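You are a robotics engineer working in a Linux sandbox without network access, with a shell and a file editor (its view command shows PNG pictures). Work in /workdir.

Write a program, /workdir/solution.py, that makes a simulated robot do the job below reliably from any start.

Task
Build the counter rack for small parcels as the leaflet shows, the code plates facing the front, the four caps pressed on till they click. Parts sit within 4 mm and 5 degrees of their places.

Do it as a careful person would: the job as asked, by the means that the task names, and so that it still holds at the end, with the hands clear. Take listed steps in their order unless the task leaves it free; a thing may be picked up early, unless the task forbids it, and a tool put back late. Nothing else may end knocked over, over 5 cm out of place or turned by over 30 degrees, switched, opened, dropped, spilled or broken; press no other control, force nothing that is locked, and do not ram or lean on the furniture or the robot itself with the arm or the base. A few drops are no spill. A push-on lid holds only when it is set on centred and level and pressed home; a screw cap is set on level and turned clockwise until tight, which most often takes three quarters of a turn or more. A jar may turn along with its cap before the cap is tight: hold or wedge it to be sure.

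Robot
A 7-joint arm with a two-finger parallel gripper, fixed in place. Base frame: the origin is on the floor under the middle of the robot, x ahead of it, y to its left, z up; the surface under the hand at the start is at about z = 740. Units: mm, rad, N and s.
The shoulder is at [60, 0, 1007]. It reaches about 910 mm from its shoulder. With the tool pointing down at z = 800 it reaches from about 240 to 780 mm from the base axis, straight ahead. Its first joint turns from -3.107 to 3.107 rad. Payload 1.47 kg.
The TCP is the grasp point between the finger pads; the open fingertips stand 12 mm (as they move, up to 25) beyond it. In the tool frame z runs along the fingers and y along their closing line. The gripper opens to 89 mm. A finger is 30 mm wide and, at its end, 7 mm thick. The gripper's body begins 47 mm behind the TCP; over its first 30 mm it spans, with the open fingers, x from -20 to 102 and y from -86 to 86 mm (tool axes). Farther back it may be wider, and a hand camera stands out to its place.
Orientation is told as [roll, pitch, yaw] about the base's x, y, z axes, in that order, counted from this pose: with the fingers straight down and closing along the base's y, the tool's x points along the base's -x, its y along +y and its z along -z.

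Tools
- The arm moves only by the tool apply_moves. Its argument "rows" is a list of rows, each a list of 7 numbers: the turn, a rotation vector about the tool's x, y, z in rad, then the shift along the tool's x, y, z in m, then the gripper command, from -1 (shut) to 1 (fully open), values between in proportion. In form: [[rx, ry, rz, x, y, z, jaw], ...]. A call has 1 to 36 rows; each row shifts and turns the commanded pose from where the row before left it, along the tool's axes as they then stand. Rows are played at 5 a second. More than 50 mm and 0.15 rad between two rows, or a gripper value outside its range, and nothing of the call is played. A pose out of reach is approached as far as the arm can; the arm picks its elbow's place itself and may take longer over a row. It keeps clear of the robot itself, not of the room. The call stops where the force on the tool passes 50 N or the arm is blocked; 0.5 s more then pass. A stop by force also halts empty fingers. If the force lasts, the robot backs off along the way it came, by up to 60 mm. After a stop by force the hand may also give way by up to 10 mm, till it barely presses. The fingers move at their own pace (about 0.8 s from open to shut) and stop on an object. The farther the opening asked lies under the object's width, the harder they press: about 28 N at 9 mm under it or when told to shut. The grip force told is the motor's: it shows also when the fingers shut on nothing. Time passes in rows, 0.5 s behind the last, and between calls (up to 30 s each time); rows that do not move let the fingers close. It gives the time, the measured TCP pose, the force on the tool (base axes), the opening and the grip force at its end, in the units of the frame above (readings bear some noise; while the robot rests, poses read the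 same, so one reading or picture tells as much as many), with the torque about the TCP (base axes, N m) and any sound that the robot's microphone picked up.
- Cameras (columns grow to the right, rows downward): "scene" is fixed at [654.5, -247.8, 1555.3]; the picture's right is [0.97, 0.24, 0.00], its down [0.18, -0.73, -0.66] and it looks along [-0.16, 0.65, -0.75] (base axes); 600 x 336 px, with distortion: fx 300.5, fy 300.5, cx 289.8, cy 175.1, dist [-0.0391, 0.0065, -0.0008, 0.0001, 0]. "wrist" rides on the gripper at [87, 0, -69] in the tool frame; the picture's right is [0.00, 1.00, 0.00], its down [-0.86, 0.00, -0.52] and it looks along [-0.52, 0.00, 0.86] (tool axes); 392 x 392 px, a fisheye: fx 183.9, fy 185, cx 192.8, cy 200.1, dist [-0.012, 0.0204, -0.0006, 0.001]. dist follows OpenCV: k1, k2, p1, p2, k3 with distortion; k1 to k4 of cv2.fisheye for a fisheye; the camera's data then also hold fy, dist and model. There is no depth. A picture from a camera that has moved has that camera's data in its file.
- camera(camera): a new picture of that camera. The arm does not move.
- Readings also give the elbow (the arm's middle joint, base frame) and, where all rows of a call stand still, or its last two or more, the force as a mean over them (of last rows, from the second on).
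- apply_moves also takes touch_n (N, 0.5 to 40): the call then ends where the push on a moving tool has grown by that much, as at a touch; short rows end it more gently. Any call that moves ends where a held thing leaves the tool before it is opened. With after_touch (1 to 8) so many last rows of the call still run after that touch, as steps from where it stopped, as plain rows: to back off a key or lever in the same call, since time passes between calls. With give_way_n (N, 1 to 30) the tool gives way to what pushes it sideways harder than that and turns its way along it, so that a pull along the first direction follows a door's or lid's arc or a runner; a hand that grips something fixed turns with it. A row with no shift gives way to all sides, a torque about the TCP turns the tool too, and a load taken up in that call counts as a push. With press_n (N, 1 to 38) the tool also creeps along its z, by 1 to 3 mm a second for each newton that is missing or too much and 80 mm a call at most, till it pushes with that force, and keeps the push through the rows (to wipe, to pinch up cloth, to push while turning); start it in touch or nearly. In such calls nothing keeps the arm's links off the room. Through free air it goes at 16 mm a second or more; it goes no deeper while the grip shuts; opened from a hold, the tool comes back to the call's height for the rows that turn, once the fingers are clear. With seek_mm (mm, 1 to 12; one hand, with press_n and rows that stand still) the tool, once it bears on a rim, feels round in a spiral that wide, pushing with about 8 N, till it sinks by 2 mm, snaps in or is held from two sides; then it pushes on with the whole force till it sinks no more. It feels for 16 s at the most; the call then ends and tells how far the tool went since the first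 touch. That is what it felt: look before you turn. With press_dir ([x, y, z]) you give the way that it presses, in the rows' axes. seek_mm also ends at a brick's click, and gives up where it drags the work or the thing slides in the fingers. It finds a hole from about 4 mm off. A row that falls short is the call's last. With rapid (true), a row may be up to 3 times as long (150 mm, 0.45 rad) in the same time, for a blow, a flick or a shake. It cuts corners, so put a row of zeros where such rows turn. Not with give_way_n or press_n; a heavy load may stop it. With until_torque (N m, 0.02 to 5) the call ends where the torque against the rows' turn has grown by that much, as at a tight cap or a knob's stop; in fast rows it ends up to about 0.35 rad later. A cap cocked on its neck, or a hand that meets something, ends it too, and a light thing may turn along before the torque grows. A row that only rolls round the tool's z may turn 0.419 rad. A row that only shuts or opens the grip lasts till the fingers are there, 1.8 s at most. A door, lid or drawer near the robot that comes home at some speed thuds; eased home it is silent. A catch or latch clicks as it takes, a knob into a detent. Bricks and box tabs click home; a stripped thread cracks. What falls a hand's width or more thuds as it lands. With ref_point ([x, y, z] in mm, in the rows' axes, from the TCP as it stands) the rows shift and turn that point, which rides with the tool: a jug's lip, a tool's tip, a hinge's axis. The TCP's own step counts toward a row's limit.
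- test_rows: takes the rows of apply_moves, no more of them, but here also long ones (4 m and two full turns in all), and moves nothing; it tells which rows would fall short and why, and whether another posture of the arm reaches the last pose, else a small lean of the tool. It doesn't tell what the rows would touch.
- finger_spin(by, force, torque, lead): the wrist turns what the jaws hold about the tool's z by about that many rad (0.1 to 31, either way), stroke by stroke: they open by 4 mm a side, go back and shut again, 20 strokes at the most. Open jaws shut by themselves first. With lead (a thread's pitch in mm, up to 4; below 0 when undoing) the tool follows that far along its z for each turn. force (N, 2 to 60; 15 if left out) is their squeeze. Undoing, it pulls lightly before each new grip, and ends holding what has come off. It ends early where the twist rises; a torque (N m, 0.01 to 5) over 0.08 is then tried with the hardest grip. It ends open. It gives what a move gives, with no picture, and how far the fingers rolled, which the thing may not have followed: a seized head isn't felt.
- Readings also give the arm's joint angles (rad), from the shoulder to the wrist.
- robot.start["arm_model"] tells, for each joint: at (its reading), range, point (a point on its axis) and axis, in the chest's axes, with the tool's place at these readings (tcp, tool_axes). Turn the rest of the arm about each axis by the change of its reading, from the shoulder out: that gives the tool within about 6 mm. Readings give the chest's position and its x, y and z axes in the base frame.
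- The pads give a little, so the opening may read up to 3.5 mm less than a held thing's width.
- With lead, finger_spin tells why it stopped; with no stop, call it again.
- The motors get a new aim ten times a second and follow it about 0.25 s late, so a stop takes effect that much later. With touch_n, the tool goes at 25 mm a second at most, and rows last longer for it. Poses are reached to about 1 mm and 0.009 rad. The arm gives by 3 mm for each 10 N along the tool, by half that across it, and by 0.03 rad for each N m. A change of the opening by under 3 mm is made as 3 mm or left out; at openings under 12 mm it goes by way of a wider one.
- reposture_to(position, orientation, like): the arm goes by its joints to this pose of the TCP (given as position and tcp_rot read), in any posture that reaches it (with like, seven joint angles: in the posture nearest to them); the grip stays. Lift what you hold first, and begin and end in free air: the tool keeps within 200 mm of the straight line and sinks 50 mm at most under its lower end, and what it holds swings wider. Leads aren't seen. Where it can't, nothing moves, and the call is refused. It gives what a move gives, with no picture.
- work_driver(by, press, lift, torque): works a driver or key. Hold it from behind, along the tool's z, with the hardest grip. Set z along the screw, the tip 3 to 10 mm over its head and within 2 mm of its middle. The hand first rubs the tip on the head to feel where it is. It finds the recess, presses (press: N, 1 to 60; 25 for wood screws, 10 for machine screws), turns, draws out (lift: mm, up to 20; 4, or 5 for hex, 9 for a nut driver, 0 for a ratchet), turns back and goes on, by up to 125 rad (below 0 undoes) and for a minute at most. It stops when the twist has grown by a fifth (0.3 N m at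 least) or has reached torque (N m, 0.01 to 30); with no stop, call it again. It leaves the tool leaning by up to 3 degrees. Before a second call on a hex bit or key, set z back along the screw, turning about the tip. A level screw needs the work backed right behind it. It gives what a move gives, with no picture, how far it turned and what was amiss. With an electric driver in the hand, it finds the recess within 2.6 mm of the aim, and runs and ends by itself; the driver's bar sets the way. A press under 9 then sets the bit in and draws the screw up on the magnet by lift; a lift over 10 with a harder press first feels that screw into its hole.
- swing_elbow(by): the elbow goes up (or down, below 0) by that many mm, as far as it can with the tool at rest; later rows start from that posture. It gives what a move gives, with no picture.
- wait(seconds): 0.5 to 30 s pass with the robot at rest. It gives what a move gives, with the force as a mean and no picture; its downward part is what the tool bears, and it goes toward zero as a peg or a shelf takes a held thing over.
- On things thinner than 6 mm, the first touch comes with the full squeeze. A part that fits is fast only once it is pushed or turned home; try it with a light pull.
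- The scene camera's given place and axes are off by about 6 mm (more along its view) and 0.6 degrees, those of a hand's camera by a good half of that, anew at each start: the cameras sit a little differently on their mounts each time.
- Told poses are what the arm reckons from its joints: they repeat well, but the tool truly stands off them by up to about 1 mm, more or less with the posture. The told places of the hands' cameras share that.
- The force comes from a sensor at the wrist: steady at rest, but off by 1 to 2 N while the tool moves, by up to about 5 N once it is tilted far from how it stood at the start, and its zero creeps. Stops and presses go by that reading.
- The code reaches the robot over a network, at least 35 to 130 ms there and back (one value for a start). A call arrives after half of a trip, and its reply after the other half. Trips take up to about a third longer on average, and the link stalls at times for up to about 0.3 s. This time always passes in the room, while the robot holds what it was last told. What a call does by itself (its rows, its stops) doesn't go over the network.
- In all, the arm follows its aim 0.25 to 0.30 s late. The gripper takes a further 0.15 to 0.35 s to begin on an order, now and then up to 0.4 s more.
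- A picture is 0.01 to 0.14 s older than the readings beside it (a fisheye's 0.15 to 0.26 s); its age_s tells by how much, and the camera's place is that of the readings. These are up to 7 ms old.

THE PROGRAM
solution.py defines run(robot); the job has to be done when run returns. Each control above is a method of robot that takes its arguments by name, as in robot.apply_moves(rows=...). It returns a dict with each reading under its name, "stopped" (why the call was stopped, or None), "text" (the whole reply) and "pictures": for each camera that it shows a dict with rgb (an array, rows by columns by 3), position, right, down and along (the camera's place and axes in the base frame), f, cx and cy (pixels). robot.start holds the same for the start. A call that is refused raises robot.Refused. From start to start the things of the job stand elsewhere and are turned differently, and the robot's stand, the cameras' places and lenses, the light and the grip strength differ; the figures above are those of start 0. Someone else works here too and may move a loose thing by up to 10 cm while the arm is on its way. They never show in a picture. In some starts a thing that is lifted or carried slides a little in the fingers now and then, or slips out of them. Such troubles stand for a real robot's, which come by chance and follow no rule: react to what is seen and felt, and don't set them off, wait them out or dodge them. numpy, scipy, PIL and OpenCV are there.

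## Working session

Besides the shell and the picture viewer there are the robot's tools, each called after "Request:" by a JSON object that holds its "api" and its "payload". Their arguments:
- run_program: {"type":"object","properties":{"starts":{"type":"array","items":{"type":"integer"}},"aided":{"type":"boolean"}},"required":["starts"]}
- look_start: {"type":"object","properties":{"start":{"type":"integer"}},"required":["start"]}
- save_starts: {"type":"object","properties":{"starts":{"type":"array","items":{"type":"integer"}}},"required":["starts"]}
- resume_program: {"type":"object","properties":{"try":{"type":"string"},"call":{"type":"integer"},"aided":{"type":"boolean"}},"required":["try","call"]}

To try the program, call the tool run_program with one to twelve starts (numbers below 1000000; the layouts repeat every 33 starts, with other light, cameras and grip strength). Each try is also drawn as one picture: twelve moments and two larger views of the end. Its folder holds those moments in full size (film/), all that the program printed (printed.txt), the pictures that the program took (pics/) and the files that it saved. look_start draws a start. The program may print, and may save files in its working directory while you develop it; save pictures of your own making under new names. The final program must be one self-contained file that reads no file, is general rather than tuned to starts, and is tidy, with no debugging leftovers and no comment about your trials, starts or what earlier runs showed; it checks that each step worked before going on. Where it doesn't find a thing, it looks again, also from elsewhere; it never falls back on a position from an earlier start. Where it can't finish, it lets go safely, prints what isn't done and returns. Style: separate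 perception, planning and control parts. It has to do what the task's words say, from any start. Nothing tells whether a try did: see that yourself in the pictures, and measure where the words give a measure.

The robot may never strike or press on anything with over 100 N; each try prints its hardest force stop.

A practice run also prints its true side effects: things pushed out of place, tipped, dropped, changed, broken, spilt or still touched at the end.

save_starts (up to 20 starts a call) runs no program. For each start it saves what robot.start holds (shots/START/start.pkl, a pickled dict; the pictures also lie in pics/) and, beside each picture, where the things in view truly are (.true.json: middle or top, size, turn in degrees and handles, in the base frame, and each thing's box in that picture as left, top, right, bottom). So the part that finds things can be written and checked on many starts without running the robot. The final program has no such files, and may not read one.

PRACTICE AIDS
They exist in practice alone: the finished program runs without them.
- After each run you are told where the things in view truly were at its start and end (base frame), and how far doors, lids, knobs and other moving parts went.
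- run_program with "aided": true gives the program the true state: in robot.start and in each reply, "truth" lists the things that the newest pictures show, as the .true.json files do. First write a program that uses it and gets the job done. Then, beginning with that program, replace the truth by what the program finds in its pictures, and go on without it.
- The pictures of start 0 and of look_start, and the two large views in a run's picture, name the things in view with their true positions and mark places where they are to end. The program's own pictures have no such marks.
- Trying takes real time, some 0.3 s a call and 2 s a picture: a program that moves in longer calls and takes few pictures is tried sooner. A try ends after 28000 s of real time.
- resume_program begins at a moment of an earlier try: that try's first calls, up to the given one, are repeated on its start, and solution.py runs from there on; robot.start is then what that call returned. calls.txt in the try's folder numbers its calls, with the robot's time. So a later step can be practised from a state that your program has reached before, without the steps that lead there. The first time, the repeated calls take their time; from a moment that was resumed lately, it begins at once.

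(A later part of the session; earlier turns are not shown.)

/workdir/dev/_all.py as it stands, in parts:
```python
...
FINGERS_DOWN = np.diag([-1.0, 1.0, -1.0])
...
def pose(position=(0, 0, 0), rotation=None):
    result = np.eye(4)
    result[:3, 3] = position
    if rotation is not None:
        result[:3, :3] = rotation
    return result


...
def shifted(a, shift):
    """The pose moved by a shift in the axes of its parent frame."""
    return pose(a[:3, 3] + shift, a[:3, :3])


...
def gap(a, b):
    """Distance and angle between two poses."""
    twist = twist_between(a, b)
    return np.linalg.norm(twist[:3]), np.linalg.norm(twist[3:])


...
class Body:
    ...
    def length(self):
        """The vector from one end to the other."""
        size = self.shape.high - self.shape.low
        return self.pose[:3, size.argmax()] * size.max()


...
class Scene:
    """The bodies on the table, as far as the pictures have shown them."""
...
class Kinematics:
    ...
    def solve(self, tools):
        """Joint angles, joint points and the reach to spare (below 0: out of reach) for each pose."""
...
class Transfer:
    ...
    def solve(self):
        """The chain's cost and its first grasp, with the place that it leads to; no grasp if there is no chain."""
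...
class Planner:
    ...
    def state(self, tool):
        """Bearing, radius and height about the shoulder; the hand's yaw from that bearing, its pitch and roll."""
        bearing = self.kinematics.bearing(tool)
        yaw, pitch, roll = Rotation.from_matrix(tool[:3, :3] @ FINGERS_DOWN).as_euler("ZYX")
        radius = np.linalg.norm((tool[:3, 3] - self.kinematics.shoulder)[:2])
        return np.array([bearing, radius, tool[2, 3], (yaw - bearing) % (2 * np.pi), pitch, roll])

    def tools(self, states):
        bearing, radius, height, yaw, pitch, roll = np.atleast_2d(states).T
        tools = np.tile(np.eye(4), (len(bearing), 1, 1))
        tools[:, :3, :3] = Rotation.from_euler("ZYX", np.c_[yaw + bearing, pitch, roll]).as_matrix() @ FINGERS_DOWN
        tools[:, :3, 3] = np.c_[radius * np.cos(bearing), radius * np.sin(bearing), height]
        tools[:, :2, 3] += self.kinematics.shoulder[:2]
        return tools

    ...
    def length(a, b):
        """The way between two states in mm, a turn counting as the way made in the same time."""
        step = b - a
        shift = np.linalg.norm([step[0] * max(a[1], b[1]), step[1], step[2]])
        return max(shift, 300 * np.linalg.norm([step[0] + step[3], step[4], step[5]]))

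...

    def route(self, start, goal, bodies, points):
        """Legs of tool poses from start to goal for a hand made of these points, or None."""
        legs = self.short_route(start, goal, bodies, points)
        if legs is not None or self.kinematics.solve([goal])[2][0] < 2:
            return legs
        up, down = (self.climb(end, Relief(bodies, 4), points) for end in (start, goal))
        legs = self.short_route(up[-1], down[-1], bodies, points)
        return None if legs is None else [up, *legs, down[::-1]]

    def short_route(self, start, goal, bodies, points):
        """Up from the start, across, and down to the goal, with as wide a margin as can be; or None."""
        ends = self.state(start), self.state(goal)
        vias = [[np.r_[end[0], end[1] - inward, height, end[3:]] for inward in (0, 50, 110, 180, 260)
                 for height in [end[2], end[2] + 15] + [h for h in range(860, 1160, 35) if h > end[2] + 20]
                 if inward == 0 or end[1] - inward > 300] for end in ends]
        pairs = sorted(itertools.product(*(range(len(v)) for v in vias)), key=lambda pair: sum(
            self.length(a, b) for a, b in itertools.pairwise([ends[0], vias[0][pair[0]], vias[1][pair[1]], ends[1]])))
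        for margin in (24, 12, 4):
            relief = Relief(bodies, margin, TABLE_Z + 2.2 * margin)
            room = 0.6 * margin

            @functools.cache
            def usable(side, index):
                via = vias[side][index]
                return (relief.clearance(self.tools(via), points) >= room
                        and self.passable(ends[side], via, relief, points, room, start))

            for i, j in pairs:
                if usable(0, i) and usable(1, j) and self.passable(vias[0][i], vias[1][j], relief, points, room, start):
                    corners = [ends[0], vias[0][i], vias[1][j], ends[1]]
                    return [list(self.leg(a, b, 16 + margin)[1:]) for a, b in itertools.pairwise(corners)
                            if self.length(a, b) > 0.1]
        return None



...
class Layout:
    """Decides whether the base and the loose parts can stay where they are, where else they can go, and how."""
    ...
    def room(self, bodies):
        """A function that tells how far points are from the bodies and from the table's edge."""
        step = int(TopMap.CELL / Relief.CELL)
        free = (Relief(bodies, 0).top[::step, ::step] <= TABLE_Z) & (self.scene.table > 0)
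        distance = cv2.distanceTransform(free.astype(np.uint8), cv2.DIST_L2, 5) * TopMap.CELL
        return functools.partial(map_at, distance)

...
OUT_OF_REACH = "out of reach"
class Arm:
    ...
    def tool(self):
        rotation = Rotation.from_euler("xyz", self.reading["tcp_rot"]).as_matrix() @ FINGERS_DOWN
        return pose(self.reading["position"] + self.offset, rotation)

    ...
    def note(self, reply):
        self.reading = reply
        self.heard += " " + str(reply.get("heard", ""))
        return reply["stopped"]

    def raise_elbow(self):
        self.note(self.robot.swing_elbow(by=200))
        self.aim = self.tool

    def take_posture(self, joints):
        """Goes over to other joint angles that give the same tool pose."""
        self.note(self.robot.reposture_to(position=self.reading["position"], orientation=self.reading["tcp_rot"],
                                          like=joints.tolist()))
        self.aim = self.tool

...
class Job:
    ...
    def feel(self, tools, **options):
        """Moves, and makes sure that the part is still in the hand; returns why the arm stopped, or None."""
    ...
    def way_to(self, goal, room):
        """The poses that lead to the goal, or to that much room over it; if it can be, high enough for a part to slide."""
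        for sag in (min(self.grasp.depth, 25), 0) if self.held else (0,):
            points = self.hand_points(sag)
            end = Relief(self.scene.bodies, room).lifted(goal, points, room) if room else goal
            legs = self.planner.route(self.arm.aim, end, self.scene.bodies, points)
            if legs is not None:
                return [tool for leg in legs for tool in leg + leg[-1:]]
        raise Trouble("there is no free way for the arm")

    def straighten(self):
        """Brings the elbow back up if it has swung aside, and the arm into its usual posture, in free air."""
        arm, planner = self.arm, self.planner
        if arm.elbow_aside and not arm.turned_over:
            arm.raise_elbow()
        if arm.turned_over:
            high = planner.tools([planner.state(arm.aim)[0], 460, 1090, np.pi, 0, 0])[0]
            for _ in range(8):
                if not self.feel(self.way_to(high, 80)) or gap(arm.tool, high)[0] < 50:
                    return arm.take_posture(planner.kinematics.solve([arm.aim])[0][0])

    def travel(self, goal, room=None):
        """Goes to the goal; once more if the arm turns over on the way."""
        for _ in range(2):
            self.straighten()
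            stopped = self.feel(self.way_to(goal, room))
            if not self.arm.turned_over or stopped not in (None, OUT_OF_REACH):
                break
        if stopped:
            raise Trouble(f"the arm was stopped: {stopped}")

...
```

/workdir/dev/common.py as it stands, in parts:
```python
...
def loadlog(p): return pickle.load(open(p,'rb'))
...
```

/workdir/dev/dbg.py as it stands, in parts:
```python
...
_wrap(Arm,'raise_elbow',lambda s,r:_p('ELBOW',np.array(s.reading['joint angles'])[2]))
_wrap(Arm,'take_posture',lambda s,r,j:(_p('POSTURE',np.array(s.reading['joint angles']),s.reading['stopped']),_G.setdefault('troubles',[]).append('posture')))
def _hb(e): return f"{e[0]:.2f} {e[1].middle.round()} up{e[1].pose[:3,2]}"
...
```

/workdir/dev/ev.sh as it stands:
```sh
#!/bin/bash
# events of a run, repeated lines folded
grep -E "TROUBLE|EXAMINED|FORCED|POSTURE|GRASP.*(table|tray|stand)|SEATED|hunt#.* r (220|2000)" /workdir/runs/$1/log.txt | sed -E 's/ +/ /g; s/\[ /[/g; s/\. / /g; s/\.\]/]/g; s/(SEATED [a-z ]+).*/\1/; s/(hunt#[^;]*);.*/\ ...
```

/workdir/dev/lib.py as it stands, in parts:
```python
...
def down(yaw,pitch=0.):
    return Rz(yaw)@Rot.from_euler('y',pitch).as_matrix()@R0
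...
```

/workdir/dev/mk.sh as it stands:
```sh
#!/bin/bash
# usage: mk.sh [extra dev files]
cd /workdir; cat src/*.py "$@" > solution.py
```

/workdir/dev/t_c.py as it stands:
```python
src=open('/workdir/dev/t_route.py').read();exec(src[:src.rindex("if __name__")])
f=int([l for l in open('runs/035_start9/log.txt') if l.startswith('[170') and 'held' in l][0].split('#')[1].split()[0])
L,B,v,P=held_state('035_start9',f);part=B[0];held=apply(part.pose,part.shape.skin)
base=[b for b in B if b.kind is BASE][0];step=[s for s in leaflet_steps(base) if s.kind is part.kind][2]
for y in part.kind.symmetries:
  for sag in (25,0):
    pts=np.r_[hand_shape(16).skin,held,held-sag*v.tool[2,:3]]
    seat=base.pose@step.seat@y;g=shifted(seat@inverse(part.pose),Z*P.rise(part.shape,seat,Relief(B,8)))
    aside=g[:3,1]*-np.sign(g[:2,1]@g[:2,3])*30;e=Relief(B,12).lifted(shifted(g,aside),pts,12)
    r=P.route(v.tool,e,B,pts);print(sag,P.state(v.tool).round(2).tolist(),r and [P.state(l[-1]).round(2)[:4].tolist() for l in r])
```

```bash
cd /workdir; python - <<'E'
import sys
sys.path.insert(0,'/workdir/dev'); from ed import sub
sub('80','''        """Brings the elbow back up if it has swung aside, and the arm into its usual posture, in free air."""
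        arm, planner = self.arm, self.planner
        if arm.elbow_aside and not arm.turned_over:
            arm.raise_elbow()
        if arm.turned_over:
            high = planner.tools([planner.state(arm.aim)[0], 460, 1090, np.pi, 0, 0])[0]
            for _ in range(8):
                if not self.feel(self.way_to(high, 80)) or gap(arm.tool, high)[0] < 50:
                    return arm.take_posture(planner.kinematics.solve([arm.aim])[0][0])

    def travel(self, goal, room=None):
        """Goes to the goal; once more if the arm turns over on the way."""
        for _ in range(2):
            self.straighten()
            stopped = self.feel(self.way_to(goal, room))
            if not self.arm.turned_over or stopped not in (None, OUT_OF_REACH):
                break
        if stopped:
''','''        """Takes the hand up into free air, without turning it if it will not turn, and the arm into its usual posture."""
        arm, planner = self.arm, self.planner
        high = planner.tools([planner.state(arm.aim)[0], 460, 1090, np.pi, 0, 0])[0]
        for _ in range(3):
            if self.feel(self.way_to(high, 80)):
                self.feel([shifted(arm.aim, Z * max(0, 1130 - arm.aim[2, 3]))], step=20)
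            if arm.tool[2, 3] > 1040:
                goal = high if arm.tool[2, 3] < high[2, 3] else shifted(high, Z * (arm.tool - high)[2, 3])
                return arm.take_posture(goal, planner.kinematics.solve([goal])[0][0])

    def travel(self, goal, room=None):
        """Goes to the goal; once more, from its usual posture, if the arm turns over or falls short on the way."""
        arm, stopped = self.arm, None
        for _ in range(2):
            if arm.elbow_aside and not arm.turned_over:
                arm.raise_elbow()
            if arm.turned_over or stopped:
                self.straighten()
            stopped = self.feel(self.way_to(goal, room))
            if stopped != OUT_OF_REACH and (stopped or not arm.turned_over):
                break
        if stopped:
''')
sub('80','''                goal = high if arm.tool[2, 3] < high[2, 3] else shifted(high, Z * (arm.tool - high)[2, 3])
''','''                goal = shifted(high, Z * max(0, (arm.tool - high)[2, 3]))
''')
sub('70','''    def take_posture(self, joints):
        """Goes over to other joint angles that give the same tool pose."""
        self.note(self.robot.reposture_to(position=self.reading["position"], orientation=self.reading["tcp_rot"],
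                                          like=joints.tolist()))
''','''    def take_posture(self, tool, joints):
        """Goes by the joints to a tool pose, in the posture that is nearest to these angles."""
        angles = Rotation.from_matrix(tool[:3, :3] @ FINGERS_DOWN).as_euler("xyz")
        self.note(self.robot.reposture_to(position=(tool[:3, 3] - self.offset).tolist(), orientation=angles.tolist(),
                                          like=joints.tolist()))
''')
sub('80','''            legs = self.planner.route(self.arm.aim, end, self.scene.bodies, points)
''','''            legs = self.planner.route(self.arm.aim, end, self.scene.bodies, points, self.layout.room([]) if self.held else None)
''')
sub('60','''    def route(self, start, goal, bodies, points):
        """Legs of tool poses from start to goal for a hand made of these points, or None."""
        legs = self.short_route(start, goal, bodies, points)
''','''    def route(self, start, goal, bodies, points, inland=None):
        """Legs of tool poses from start to goal for a hand made of these points, or None.

        With `inland`, which tells how far points are from the table's edge, the route keeps away from that edge.
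        """
        legs = self.short_route(start, goal, bodies, points, inland)
''')
sub('60','''        legs = self.short_route(up[-1], down[-1], bodies, points)
''','''        legs = self.short_route(up[-1], down[-1], bodies, points, inland)
''')
sub('60','''    def short_route(self, start, goal, bodies, points):''','''    def short_route(self, start, goal, bodies, points, inland):''')
sub('60','''        pairs = sorted(itertools.product(*(range(len(v)) for v in vias)), key=lambda pair: sum(
            self.length(a, b) for a, b in itertools.pairwise([ends[0], vias[0][pair[0]], vias[1][pair[1]], ends[1]])))
''','''        costs = [np.array([self.length(end, via) for via in own]) + (3 * (220 - inland(self.tools(own)[:, :3, 3])).clip(0)
                 if inland else 0) for end, own in zip(ends, vias)]
        pairs = sorted(itertools.product(*(range(len(own)) for own in vias)),
                       key=lambda pair: costs[0][pair[0]] + self.length(vias[0][pair[0]], vias[1][pair[1]]) + costs[1][pair[1]])
''')
E
sed -i "s/_wrap(Arm,'take_posture',lambda s,r,j:/_wrap(Arm,'take_posture',lambda s,r,t,j:/" dev/dbg.py; dev/mk.sh dev/dbg.py; python - <<'E'
s=open('/workdir/dev/t_c.py').read().replace("r=P.route(v.tool,e,B,pts)","r=P.route(v.tool,e,B,pts,inl)").replace("for y in part.kind.sym","S=loadlog('runs/035_start9/states.pkl');S=S[min(S)];sc=Scene();sc.table=np.unpackbits(S['table'])[:np.prod(S['shape'])].reshape(S['shape']);inl=Layout(P,sc).room([])\nfor y in part.kind.sym").replace("(25,0)","(25,)")
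exec(s)
E
X="hunt|POSTURE" W=140 dev/ev.sh 035_start1 560 930 | head -50
```

```text
25 [1.02, 673.03, 932.1, 2.91, 0.18, -0.0] [[1.02, 673.03, 1035.0, 2.91], [0.52, 353.46, 1000.0, 0.27], [0.52, 533.46, 974.57, 0.27]]
25 [1.02, 673.03, 932.1, 2.91, 0.18, -0.0] [[1.02, 673.03, 1070.0, 2.91], [0.45, 334.32, 1035.0, 1.91], [0.45, 514.32, 974.56, 1.91]]
25 [1.02, 673.03, 932.1, 2.91, 0.18, -0.0] [[1.02, 673.03, 965.0, 2.91], [0.52, 354.46, 1105.0, 3.41], [0.52, 534.46, 974.57, 3.41]]
25 [1.02, 673.03, 932.1, 2.91, 0.18, -0.0] [[1.02, 673.03, 1035.0, 2.91], [0.45, 334.16, 1000.0, 5.05], [0.45, 514.16, 974.57, 5.05]]
567 SEATED cap 
587 SEATED cap 
596 FORCED DROP cap [609.8 375 1035.4]
598 TROUBLE the cap slipped out of the fingers
617 EXAMINED 1.11 [707 280 756] up[-0.6 0.8 0 ]
622 TROUBLE the cap had to be slid
641 EXAMINED 1.17 [720 289 755] up[-0.7 0.7 0 ]
646 TROUBLE the cap had to be slid
665 EXAMINED 1.15 [741 309 756] up[-0.7 0.7 0 ]
670 TROUBLE the cap had to be slid
689 EXAMINED 1.21 [759 324 751] up[-0.7 0.7 0 ]
691 GRASP cap at [0 11.5 7.2] out [0 1 0] w 14.5 tilt 20 slant 20 depth 15 open 36 -> table[517 168 752] up[0 1 0]
746 TROUBLE the cap does not go into its place
791 TROUBLE the cap does not go into its place
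812 TROUBLE the cap was put by
831 EXAMINED 1.27 [249 432 752] up[-0 -1 -0]
872 TROUBLE the cap does not go into its place
916 TROUBLE the cap does not go into its place
928 TROUBLE the cap was put by
```

```bash
cd /workdir; wc -l src/*; cat src/60_planner.py
```

```text
   193 src/10_geometry.py
   260 src/20_parts.py
   185 src/30_camera.py
   148 src/35_fit.py
   114 src/40_search.py
   165 src/42_hunt.py
   187 src/45_scene.py
    61 src/50_kinematics.py
    60 src/55_steps.py
   303 src/60_planner.py
   146 src/65_layout.py
   100 src/70_arm.py
   508 src/80_job.py
  2430 total
# ======================================================================================
# Planning: grasps and routes
# ======================================================================================


class Relief:
    """The height of the highest thing over each spot, with everything widened by a margin.

    What hangs above the ceiling is left out.
    """

    CELL = 2.0

    def __init__(self, bodies, margin, floor=TABLE_Z, ceiling=np.inf):
        self.top = np.full((MAP_SIZE[::-1] / self.CELL).astype(int), floor, np.float32)
        blocks = [corners for body in bodies if not body.held for corners in apply(body.pose, body.shape.corners)
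                  if corners[:, 2].min() < ceiling]
        for corners in sorted(blocks, key=lambda corners: corners[:, 2].max()):
            cells = np.rint((corners[:, :2] - MAP_CORNER) / self.CELL).astype(np.int32)
            cv2.fillConvexPoly(self.top, cv2.convexHull(cells), max(floor, corners[:, 2].max()))
        size = 2 * int(margin / self.CELL) + 1
        self.top = cv2.dilate(self.top, cv2.getStructuringElement(cv2.MORPH_ELLIPSE, (size, size)))

    def heights(self, points):
        """How far each point is over the relief."""
        return points[..., 2] - map_at(self.top, points)

    def clearance(self, tools, points=np.zeros((1, 3))):
        """The least height over the relief of points that ride on each of the tool poses."""
        tools = np.reshape(tools, (-1, 4, 4)).astype(np.float32)
        return float(self.heights((tools[:, :3, :3] @ points.T.astype(np.float32) + tools[:, :3, 3:]).swapaxes(1, 2)).min())

    def lifted(self, tool, points, room):
        """The tool pose raised, if need be, until the points have that much room under them."""
        return shifted(tool, Z * max(0.0, room - self.clearance(tool, points)))


class Grasp:
    """One way to hold a part: a grip, taken so deep, from one side, with the hand tilted along the pads."""

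    PAD = np.stack(np.meshgrid(np.linspace(-15, 15, 31), [0], np.arange(0.0, -70, -1)), -1).reshape(-1, 3)

    def __init__(self, grip, depth, flip, tilt):
        self.grip, self.depth, self.tilt = grip, depth, tilt
        slant, frame = turn(Y * tilt) @ FINGERS_DOWN, grip.at @ flat_pose(0, 0, 0, flip)
        tip = 15 * abs(np.sin(tilt)) - depth
        pad = self.PAD @ slant.T + Z * tip
        bite = pad[pad[:, 2] <= 0].mean(0)
        self.pads = frame @ pose(Z * bite[2], slant)
        self.tool = frame @ pose((-bite[0], 0, tip), slant) @ pose(-Z * fingertip_reach(grip.width))
        self.opening = self.release = self.place = self.symmetry = self.hold = None

    def between_pads(self, held):
        """A part's pose in the tool frame, centred and squared up as the flat pads leave it."""
        meant = inverse(self.tool) @ self.pads
        return nudged(meant, twist_between(meant, held @ self.pads) * [1, 0, 1, 0, 1, 0]) @ inverse(self.pads)

    def fouls(self, shape):
        """Whether the hand, behind its fingers, would meet the part."""
        skin = hand_shape(30).skin
        points = apply(self.tool, skin[skin[:, 2] < -35])
        return ((points > shape.low - 6) & (points < shape.high + 6)).all(1).any()

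    def withdrawn(self, at, room):
        """The tool drawn back along its fingers from a part at that pose, till they are clear of its top."""
        return at @ self.tool @ pose(-Z * (self.depth + room) / np.cos(self.tilt))

    def widest_opening(self, at, relief):
        """How far the fingers can open round a part at that pose and still come and go; None: not at all."""
        way = [between(at @ self.tool, self.withdrawn(at, 25), share) for share in (0, 0.25, 0.5, 1)]
        if relief.clearance(way[0], hand_shape(round(self.grip.width + 2)).skin) < 0.2:
            return None
        openings = (round(self.grip.width + room) for room in (22, 15, 9, 6))
        return next((opening for opening in openings if relief.clearance(way, hand_shape(opening).skin) > 0.2), None)


@functools.cache
def grasps_at(grip, shape):
    grasps = (Grasp(grip, depth, flip, tilt) for depth in grip.depths for flip in (0, np.pi)
              for tilt in np.radians(range(-60, 61, 10)))
    return [grasp for grasp in grasps if not grasp.fouls(shape)]


class Transfer:
    """The cheapest chain of grasps that takes a part to a goal, by way of places to rest it if need be.

    Each grasp has a cost at each pose of the part; reach and room are tested only where a chain counts on them.
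    """

    STEEPEST, PER_MOVE, MOST_MOVES = np.radians(66), 3.0, 5

    def __init__(self, planner, part, grips, goal, rests, bodies):
        self.planner, self.part = planner, part
        others = [body for body in bodies if body is not part]
        self.bare, self.tight, self.wide = (Relief(others, margin) for margin in (0, 2, 8))
        self.grasps = [grasp for grip in grips for grasp in grasps_at(grip, part.shape)]
        self.stops = [(None, None)] + [(place, symmetry) for place in (goal, *rests) for symmetry in part.kind.symmetries]
        self.poses = np.array([part.pose] + [place.target @ symmetry for place, symmetry in self.stops[1:]])
        self.goals = np.array([place is goal for place, _ in self.stops])
        self.own = np.array([abs(g.tilt) + (g.grip.depths[0] - g.depth) / 10 + (g.grip not in part.kind.grips)
                             + np.linalg.norm(g.grip.at[:2, 3]) / 30 for g in self.grasps]) + self.PER_MOVE
        tools = self.poses[:, None] @ np.array([grasp.tool for grasp in self.grasps])
        slant = np.arccos(np.clip(-tools[..., 2, 2], -1, 1))
        self.costs = np.where(slant < self.STEEPEST, slant + 4 * (slant - 0.8).clip(0), np.inf)
        self.costs += [[0.12 * gap(part.pose, at)[1]] for at in self.poses]
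        by_an_end = [abs(grasp.grip.at[0, 3]) > 60 for grasp in self.grasps]
        self.costs[np.ix_([bool(place and place.supports) for place, _ in self.stops], by_an_end)] = np.inf
        for failed in planner.failures:
            self.costs[0] += [2.0 * (np.dot(gap(failed, tool), (1 / 15, 3)) < 1) for tool in tools[0]]
        self.reach_tested, self.openings = set(), {}

    def chain(self):
        """The cost and the (stop, grasp, next stop) of each move of the cheapest chain, as far as is known."""
        left, choices = np.where(self.goals, 0.0, np.inf), []
        for _ in range(self.MOST_MOVES):
            onward = self.costs[1:] + left[1:, None]
            total = self.costs + self.own + onward.min(0)
            choices.append((total.argmin(1), 1 + onward.argmin(0)))
            left = np.where(self.goals, 0.0, total.min(1))
        stop, moves = 0, []
        for grasps, stops in reversed(choices):
            if np.isfinite(left[0]) and not self.goals[stop]:
                moves.append((stop, grasps[stop], stops[grasps[stop]]))
                stop = moves[-1][2]
        return left[0], moves

    def test_reach(self, stop):
        at, usable = self.poses[stop], np.flatnonzero(np.isfinite(self.costs[stop]))
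        lifted = shifted(at, Z * self.planner.rise(self.part.shape, at, self.wide))
        self.costs[stop, usable] += self.planner.strain([[at @ g.tool, lifted @ g.tool, g.withdrawn(at, Planner.HOVER)]
                                                         for g in (self.grasps[i] for i in usable)]).max(1)
        self.reach_tested.add(stop)

    def test_room(self, stop, index):
        grasp = self.grasps[index]
        opening, toll = grasp.widest_opening(self.poses[stop], self.tight), 0
        if not opening and stop == 0 and self.part.carrier is None:
            opening, toll = grasp.widest_opening(self.poses[stop], self.bare), 8
        tool = self.poses[stop] @ grasp.tool
        if grasp.grip.on_edges and self.bare.clearance(tool, hand_shape(round(grasp.grip.width)).skin) < 3:
            toll += 30 * abs(tool[2, 1])
        self.costs[stop, index] += toll + (22 + grasp.grip.width - opening) ** 2 / 200 if opening else np.inf
        self.openings[stop, index] = opening

    def solve(self):
        """The chain's cost and its first grasp, with the place that it leads to; no grasp if there is no chain."""
        while True:
            cost, moves = self.chain()
            uses = [(stop, index) for first, index, second in moves for stop in (first, second)]
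            unreached = [stop for stop, _ in uses if stop not in self.reach_tested]
            untested = [use for use in uses if use not in self.openings]
            if unreached:
                self.test_reach(unreached[0])
            elif untested:
                self.test_room(*untested[0])
            elif not moves:
                return np.inf, None
            else:
                grasp = copy.copy(self.grasps[moves[0][1]])
                grasp.opening, grasp.release = (self.openings[use] for use in uses[:2])
                grasp.place, grasp.symmetry = self.stops[moves[0][2]]
                return cost, grasp


class Planner:
    """Chooses grasps and routes that are within reach and keep clear of the scene."""

    HOVER = 45.0

    def __init__(self, kinematics):
        self.kinematics, self.failures = kinematics, []

    def strain(self, tools):
        """A cost for each pose that grows towards the arm's limits, and is infinite beyond them."""
        tools = np.asarray(tools)
        joints, _, spare = self.kinematics.solve(tools.reshape(-1, 4, 4))
        roll = np.abs(joints[:, 6])
        cost = (30 - spare).clip(0) / 20 + 0.1 * roll + 3 * (roll - 2.2).clip(0) + 6 * (0.4 - joints[:, 5]).clip(0, 0.7)
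        return np.where((spare > 4) & (roll < 2.75), cost, np.inf).reshape(tools.shape[:-2])

    @staticmethod
    def rise(shape, at, relief):
        """How far over that pose a shape is clear of everything."""
        return max(14.0, 6 - relief.clearance(at, shape.skin))

    def grasp(self, part, grips, goal, bodies, rests=()):
        """The cost and the first grasp of the cheapest way to the goal."""
        return Transfer(self, part, grips, goal, rests, bodies).solve()

    def fingertip(self, part, shift, relief):
        """A tool pose that sets the shut fingertips on a part's top and has room to go along with it, or None."""
        skin, tools = apply(part.pose, part.shape.skin), []
        along = unit(part.length * [1, 1, 0] + 1e-6)
        for station in np.array([0, 0.2, 0.38, -0.2, -0.38]) * np.sign(along @ shift + 1e-6):
            point = part.middle + part.length * station
            apart = np.linalg.norm((skin - point)[:, :2], axis=1)
            point[2] = skin[apart < apart.min() + 8, 2].max()
            for angle, tilt in itertools.product(np.arange(8) * np.pi / 4, np.radians((0, 20, -20, 40, -40, 55, -55))):
                grasp = Grasp(Grip(point, turn(Z * angle) @ along, 0, ()), TOUCH, 0, tilt)
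                tools.append((abs(tilt) + 2 * abs(station - 0.1), grasp.tool))
        ways = [[shifted(tool, step) for step in np.linspace(0, shift, 8)] + [tool @ pose(-Z * self.HOVER)] for _, tool in tools]
        costs = [cost for cost, _ in tools] + self.strain([way[:1] + way[-2:] for way in ways]).max(1)
        return next((ways[i][0] for i in costs.argsort()
                     if np.isfinite(costs[i]) and relief.clearance(ways[i], hand_shape(0).skin) > 0.2), None)

    def redirect(self, grasp, rests, bodies):
        """Makes a grasp lead to the handiest of the places; returns whether it can reach any."""
        relief, stops = Relief(bodies, 2), [(place, symmetry) for place in rests for symmetry in place.kind.symmetries]
        for place, symmetry in sorted(stops, key=lambda stop: round((stop[0].target @ stop[1] @ grasp.tool)[2, 2], 1)):
            at = place.target @ symmetry
            opening = grasp.widest_opening(at, relief)
            if opening and np.isfinite(self.strain([at @ grasp.tool, grasp.withdrawn(at, self.HOVER)])).all():
                grasp.place, grasp.symmetry, grasp.release = place, symmetry, opening
                return True
        return False

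    def state(self, tool):
        """Bearing, radius and height about the shoulder; the hand's yaw from that bearing, its pitch and roll."""
        bearing = self.kinematics.bearing(tool)
        yaw, pitch, roll = Rotation.from_matrix(tool[:3, :3] @ FINGERS_DOWN).as_euler("ZYX")
        radius = np.linalg.norm((tool[:3, 3] - self.kinematics.shoulder)[:2])
        return np.array([bearing, radius, tool[2, 3], (yaw - bearing) % (2 * np.pi), pitch, roll])

    def tools(self, states):
        bearing, radius, height, yaw, pitch, roll = np.atleast_2d(states).T
        tools = np.tile(np.eye(4), (len(bearing), 1, 1))
        tools[:, :3, :3] = Rotation.from_euler("ZYX", np.c_[yaw + bearing, pitch, roll]).as_matrix() @ FINGERS_DOWN
        tools[:, :3, 3] = np.c_[radius * np.cos(bearing), radius * np.sin(bearing), height]
        tools[:, :2, 3] += self.kinematics.shoulder[:2]
        return tools

    @staticmethod
    def length(a, b):
        """The way between two states in mm, a turn counting as the way made in the same time."""
        step = b - a
        shift = np.linalg.norm([step[0] * max(a[1], b[1]), step[1], step[2]])
        return max(shift, 300 * np.linalg.norm([step[0] + step[3], step[4], step[5]]))

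    def leg(self, a, b, step):
        return self.tools(np.linspace(a, b, int(self.length(a, b) / step) + 2))

    def passable(self, a, b, relief, points, room, start):
        """Whether a leg is clear, and in reach once away from the start; a plumb leg is as clear as its lower end."""
        plumb = np.allclose(np.delete(a, 2), np.delete(b, 2))
        if not plumb and relief.clearance(self.leg(a, b, 16), points) < room:
            return False
        tools = self.leg(a, b, 60)
        joints, links, spare = self.kinematics.solve(tools)
        forearm = np.linspace(links[:, 3], links[:, 4], 6).reshape(-1, 3)
        allowed = (spare > 2) & (np.abs(joints[:, 6]) < 2.95) | (np.abs(tools - start).max((1, 2)) < 1)
        return allowed.all() and relief.clearance(np.eye(4), forearm) > 60

    def climb(self, tool, relief, points):
        """Tool poses that lead out of a tight spot: up as far as the arm reaches, and inward to reach higher."""
        state, tools = self.state(tool), [tool]
        while state[2] < 1090 and state[1] > 300:
            up, inward = state + [0, 0, 12, 0, 0, 0], state - [0, 8, 0, 0, 0, 0]
            state = up if self.kinematics.solve(self.tools(up))[2][0] > 3 else inward
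            if state is inward and relief.clearance(self.tools(inward), points) < 2:
                break
            tools.append(self.tools(state)[0])
        return tools

    def route(self, start, goal, bodies, points, inland=None):
        """Legs of tool poses from start to goal for a hand made of these points, or None.

        With `inland`, which tells how far points are from the table's edge, the route keeps away from that edge.
        """
        legs = self.short_route(start, goal, bodies, points, inland)
        if legs is not None or self.kinematics.solve([goal])[2][0] < 2:
            return legs
        up, down = (self.climb(end, Relief(bodies, 4), points) for end in (start, goal))
        legs = self.short_route(up[-1], down[-1], bodies, points, inland)
        return None if legs is None else [up, *legs, down[::-1]]

    def short_route(self, start, goal, bodies, points, inland):
        """Up from the start, across, and down to the goal, with as wide a margin as can be; or None."""
        ends = self.state(start), self.state(goal)
        vias = [[np.r_[end[0], end[1] - inward, height, end[3:]] for inward in (0, 50, 110, 180, 260)
                 for height in [end[2], end[2] + 15] + [h for h in range(860, 1160, 35) if h > end[2] + 20]
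                 if inward == 0 or end[1] - inward > 300] for end in ends]
        costs = [np.array([self.length(end, via) for via in own]) + (3 * (220 - inland(self.tools(own)[:, :3, 3])).clip(0)
                 if inland else 0) for end, own in zip(ends, vias)]
        pairs = sorted(itertools.product(*(range(len(own)) for own in vias)),
                       key=lambda pair: costs[0][pair[0]] + self.length(vias[0][pair[0]], vias[1][pair[1]]) + costs[1][pair[1]])
        for margin in (24, 12, 4):
            relief = Relief(bodies, margin, TABLE_Z + 2.2 * margin)
            room = 0.6 * margin

            @functools.cache
            def usable(side, index):
                via = vias[side][index]
                return (relief.clearance(self.tools(via), points) >= room
                        and self.passable(ends[side], via, relief, points, room, start))

            for i, j in pairs:
                if usable(0, i) and usable(1, j) and self.passable(vias[0][i], vias[1][j], relief, points, room, start):
                    corners = [ends[0], vias[0][i], vias[1][j], ends[1]]
                    return [list(self.leg(a, b, 16 + margin)[1:]) for a, b in itertools.pairwise(corners)
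                            if self.length(a, b) > 0.1]
        return None
```

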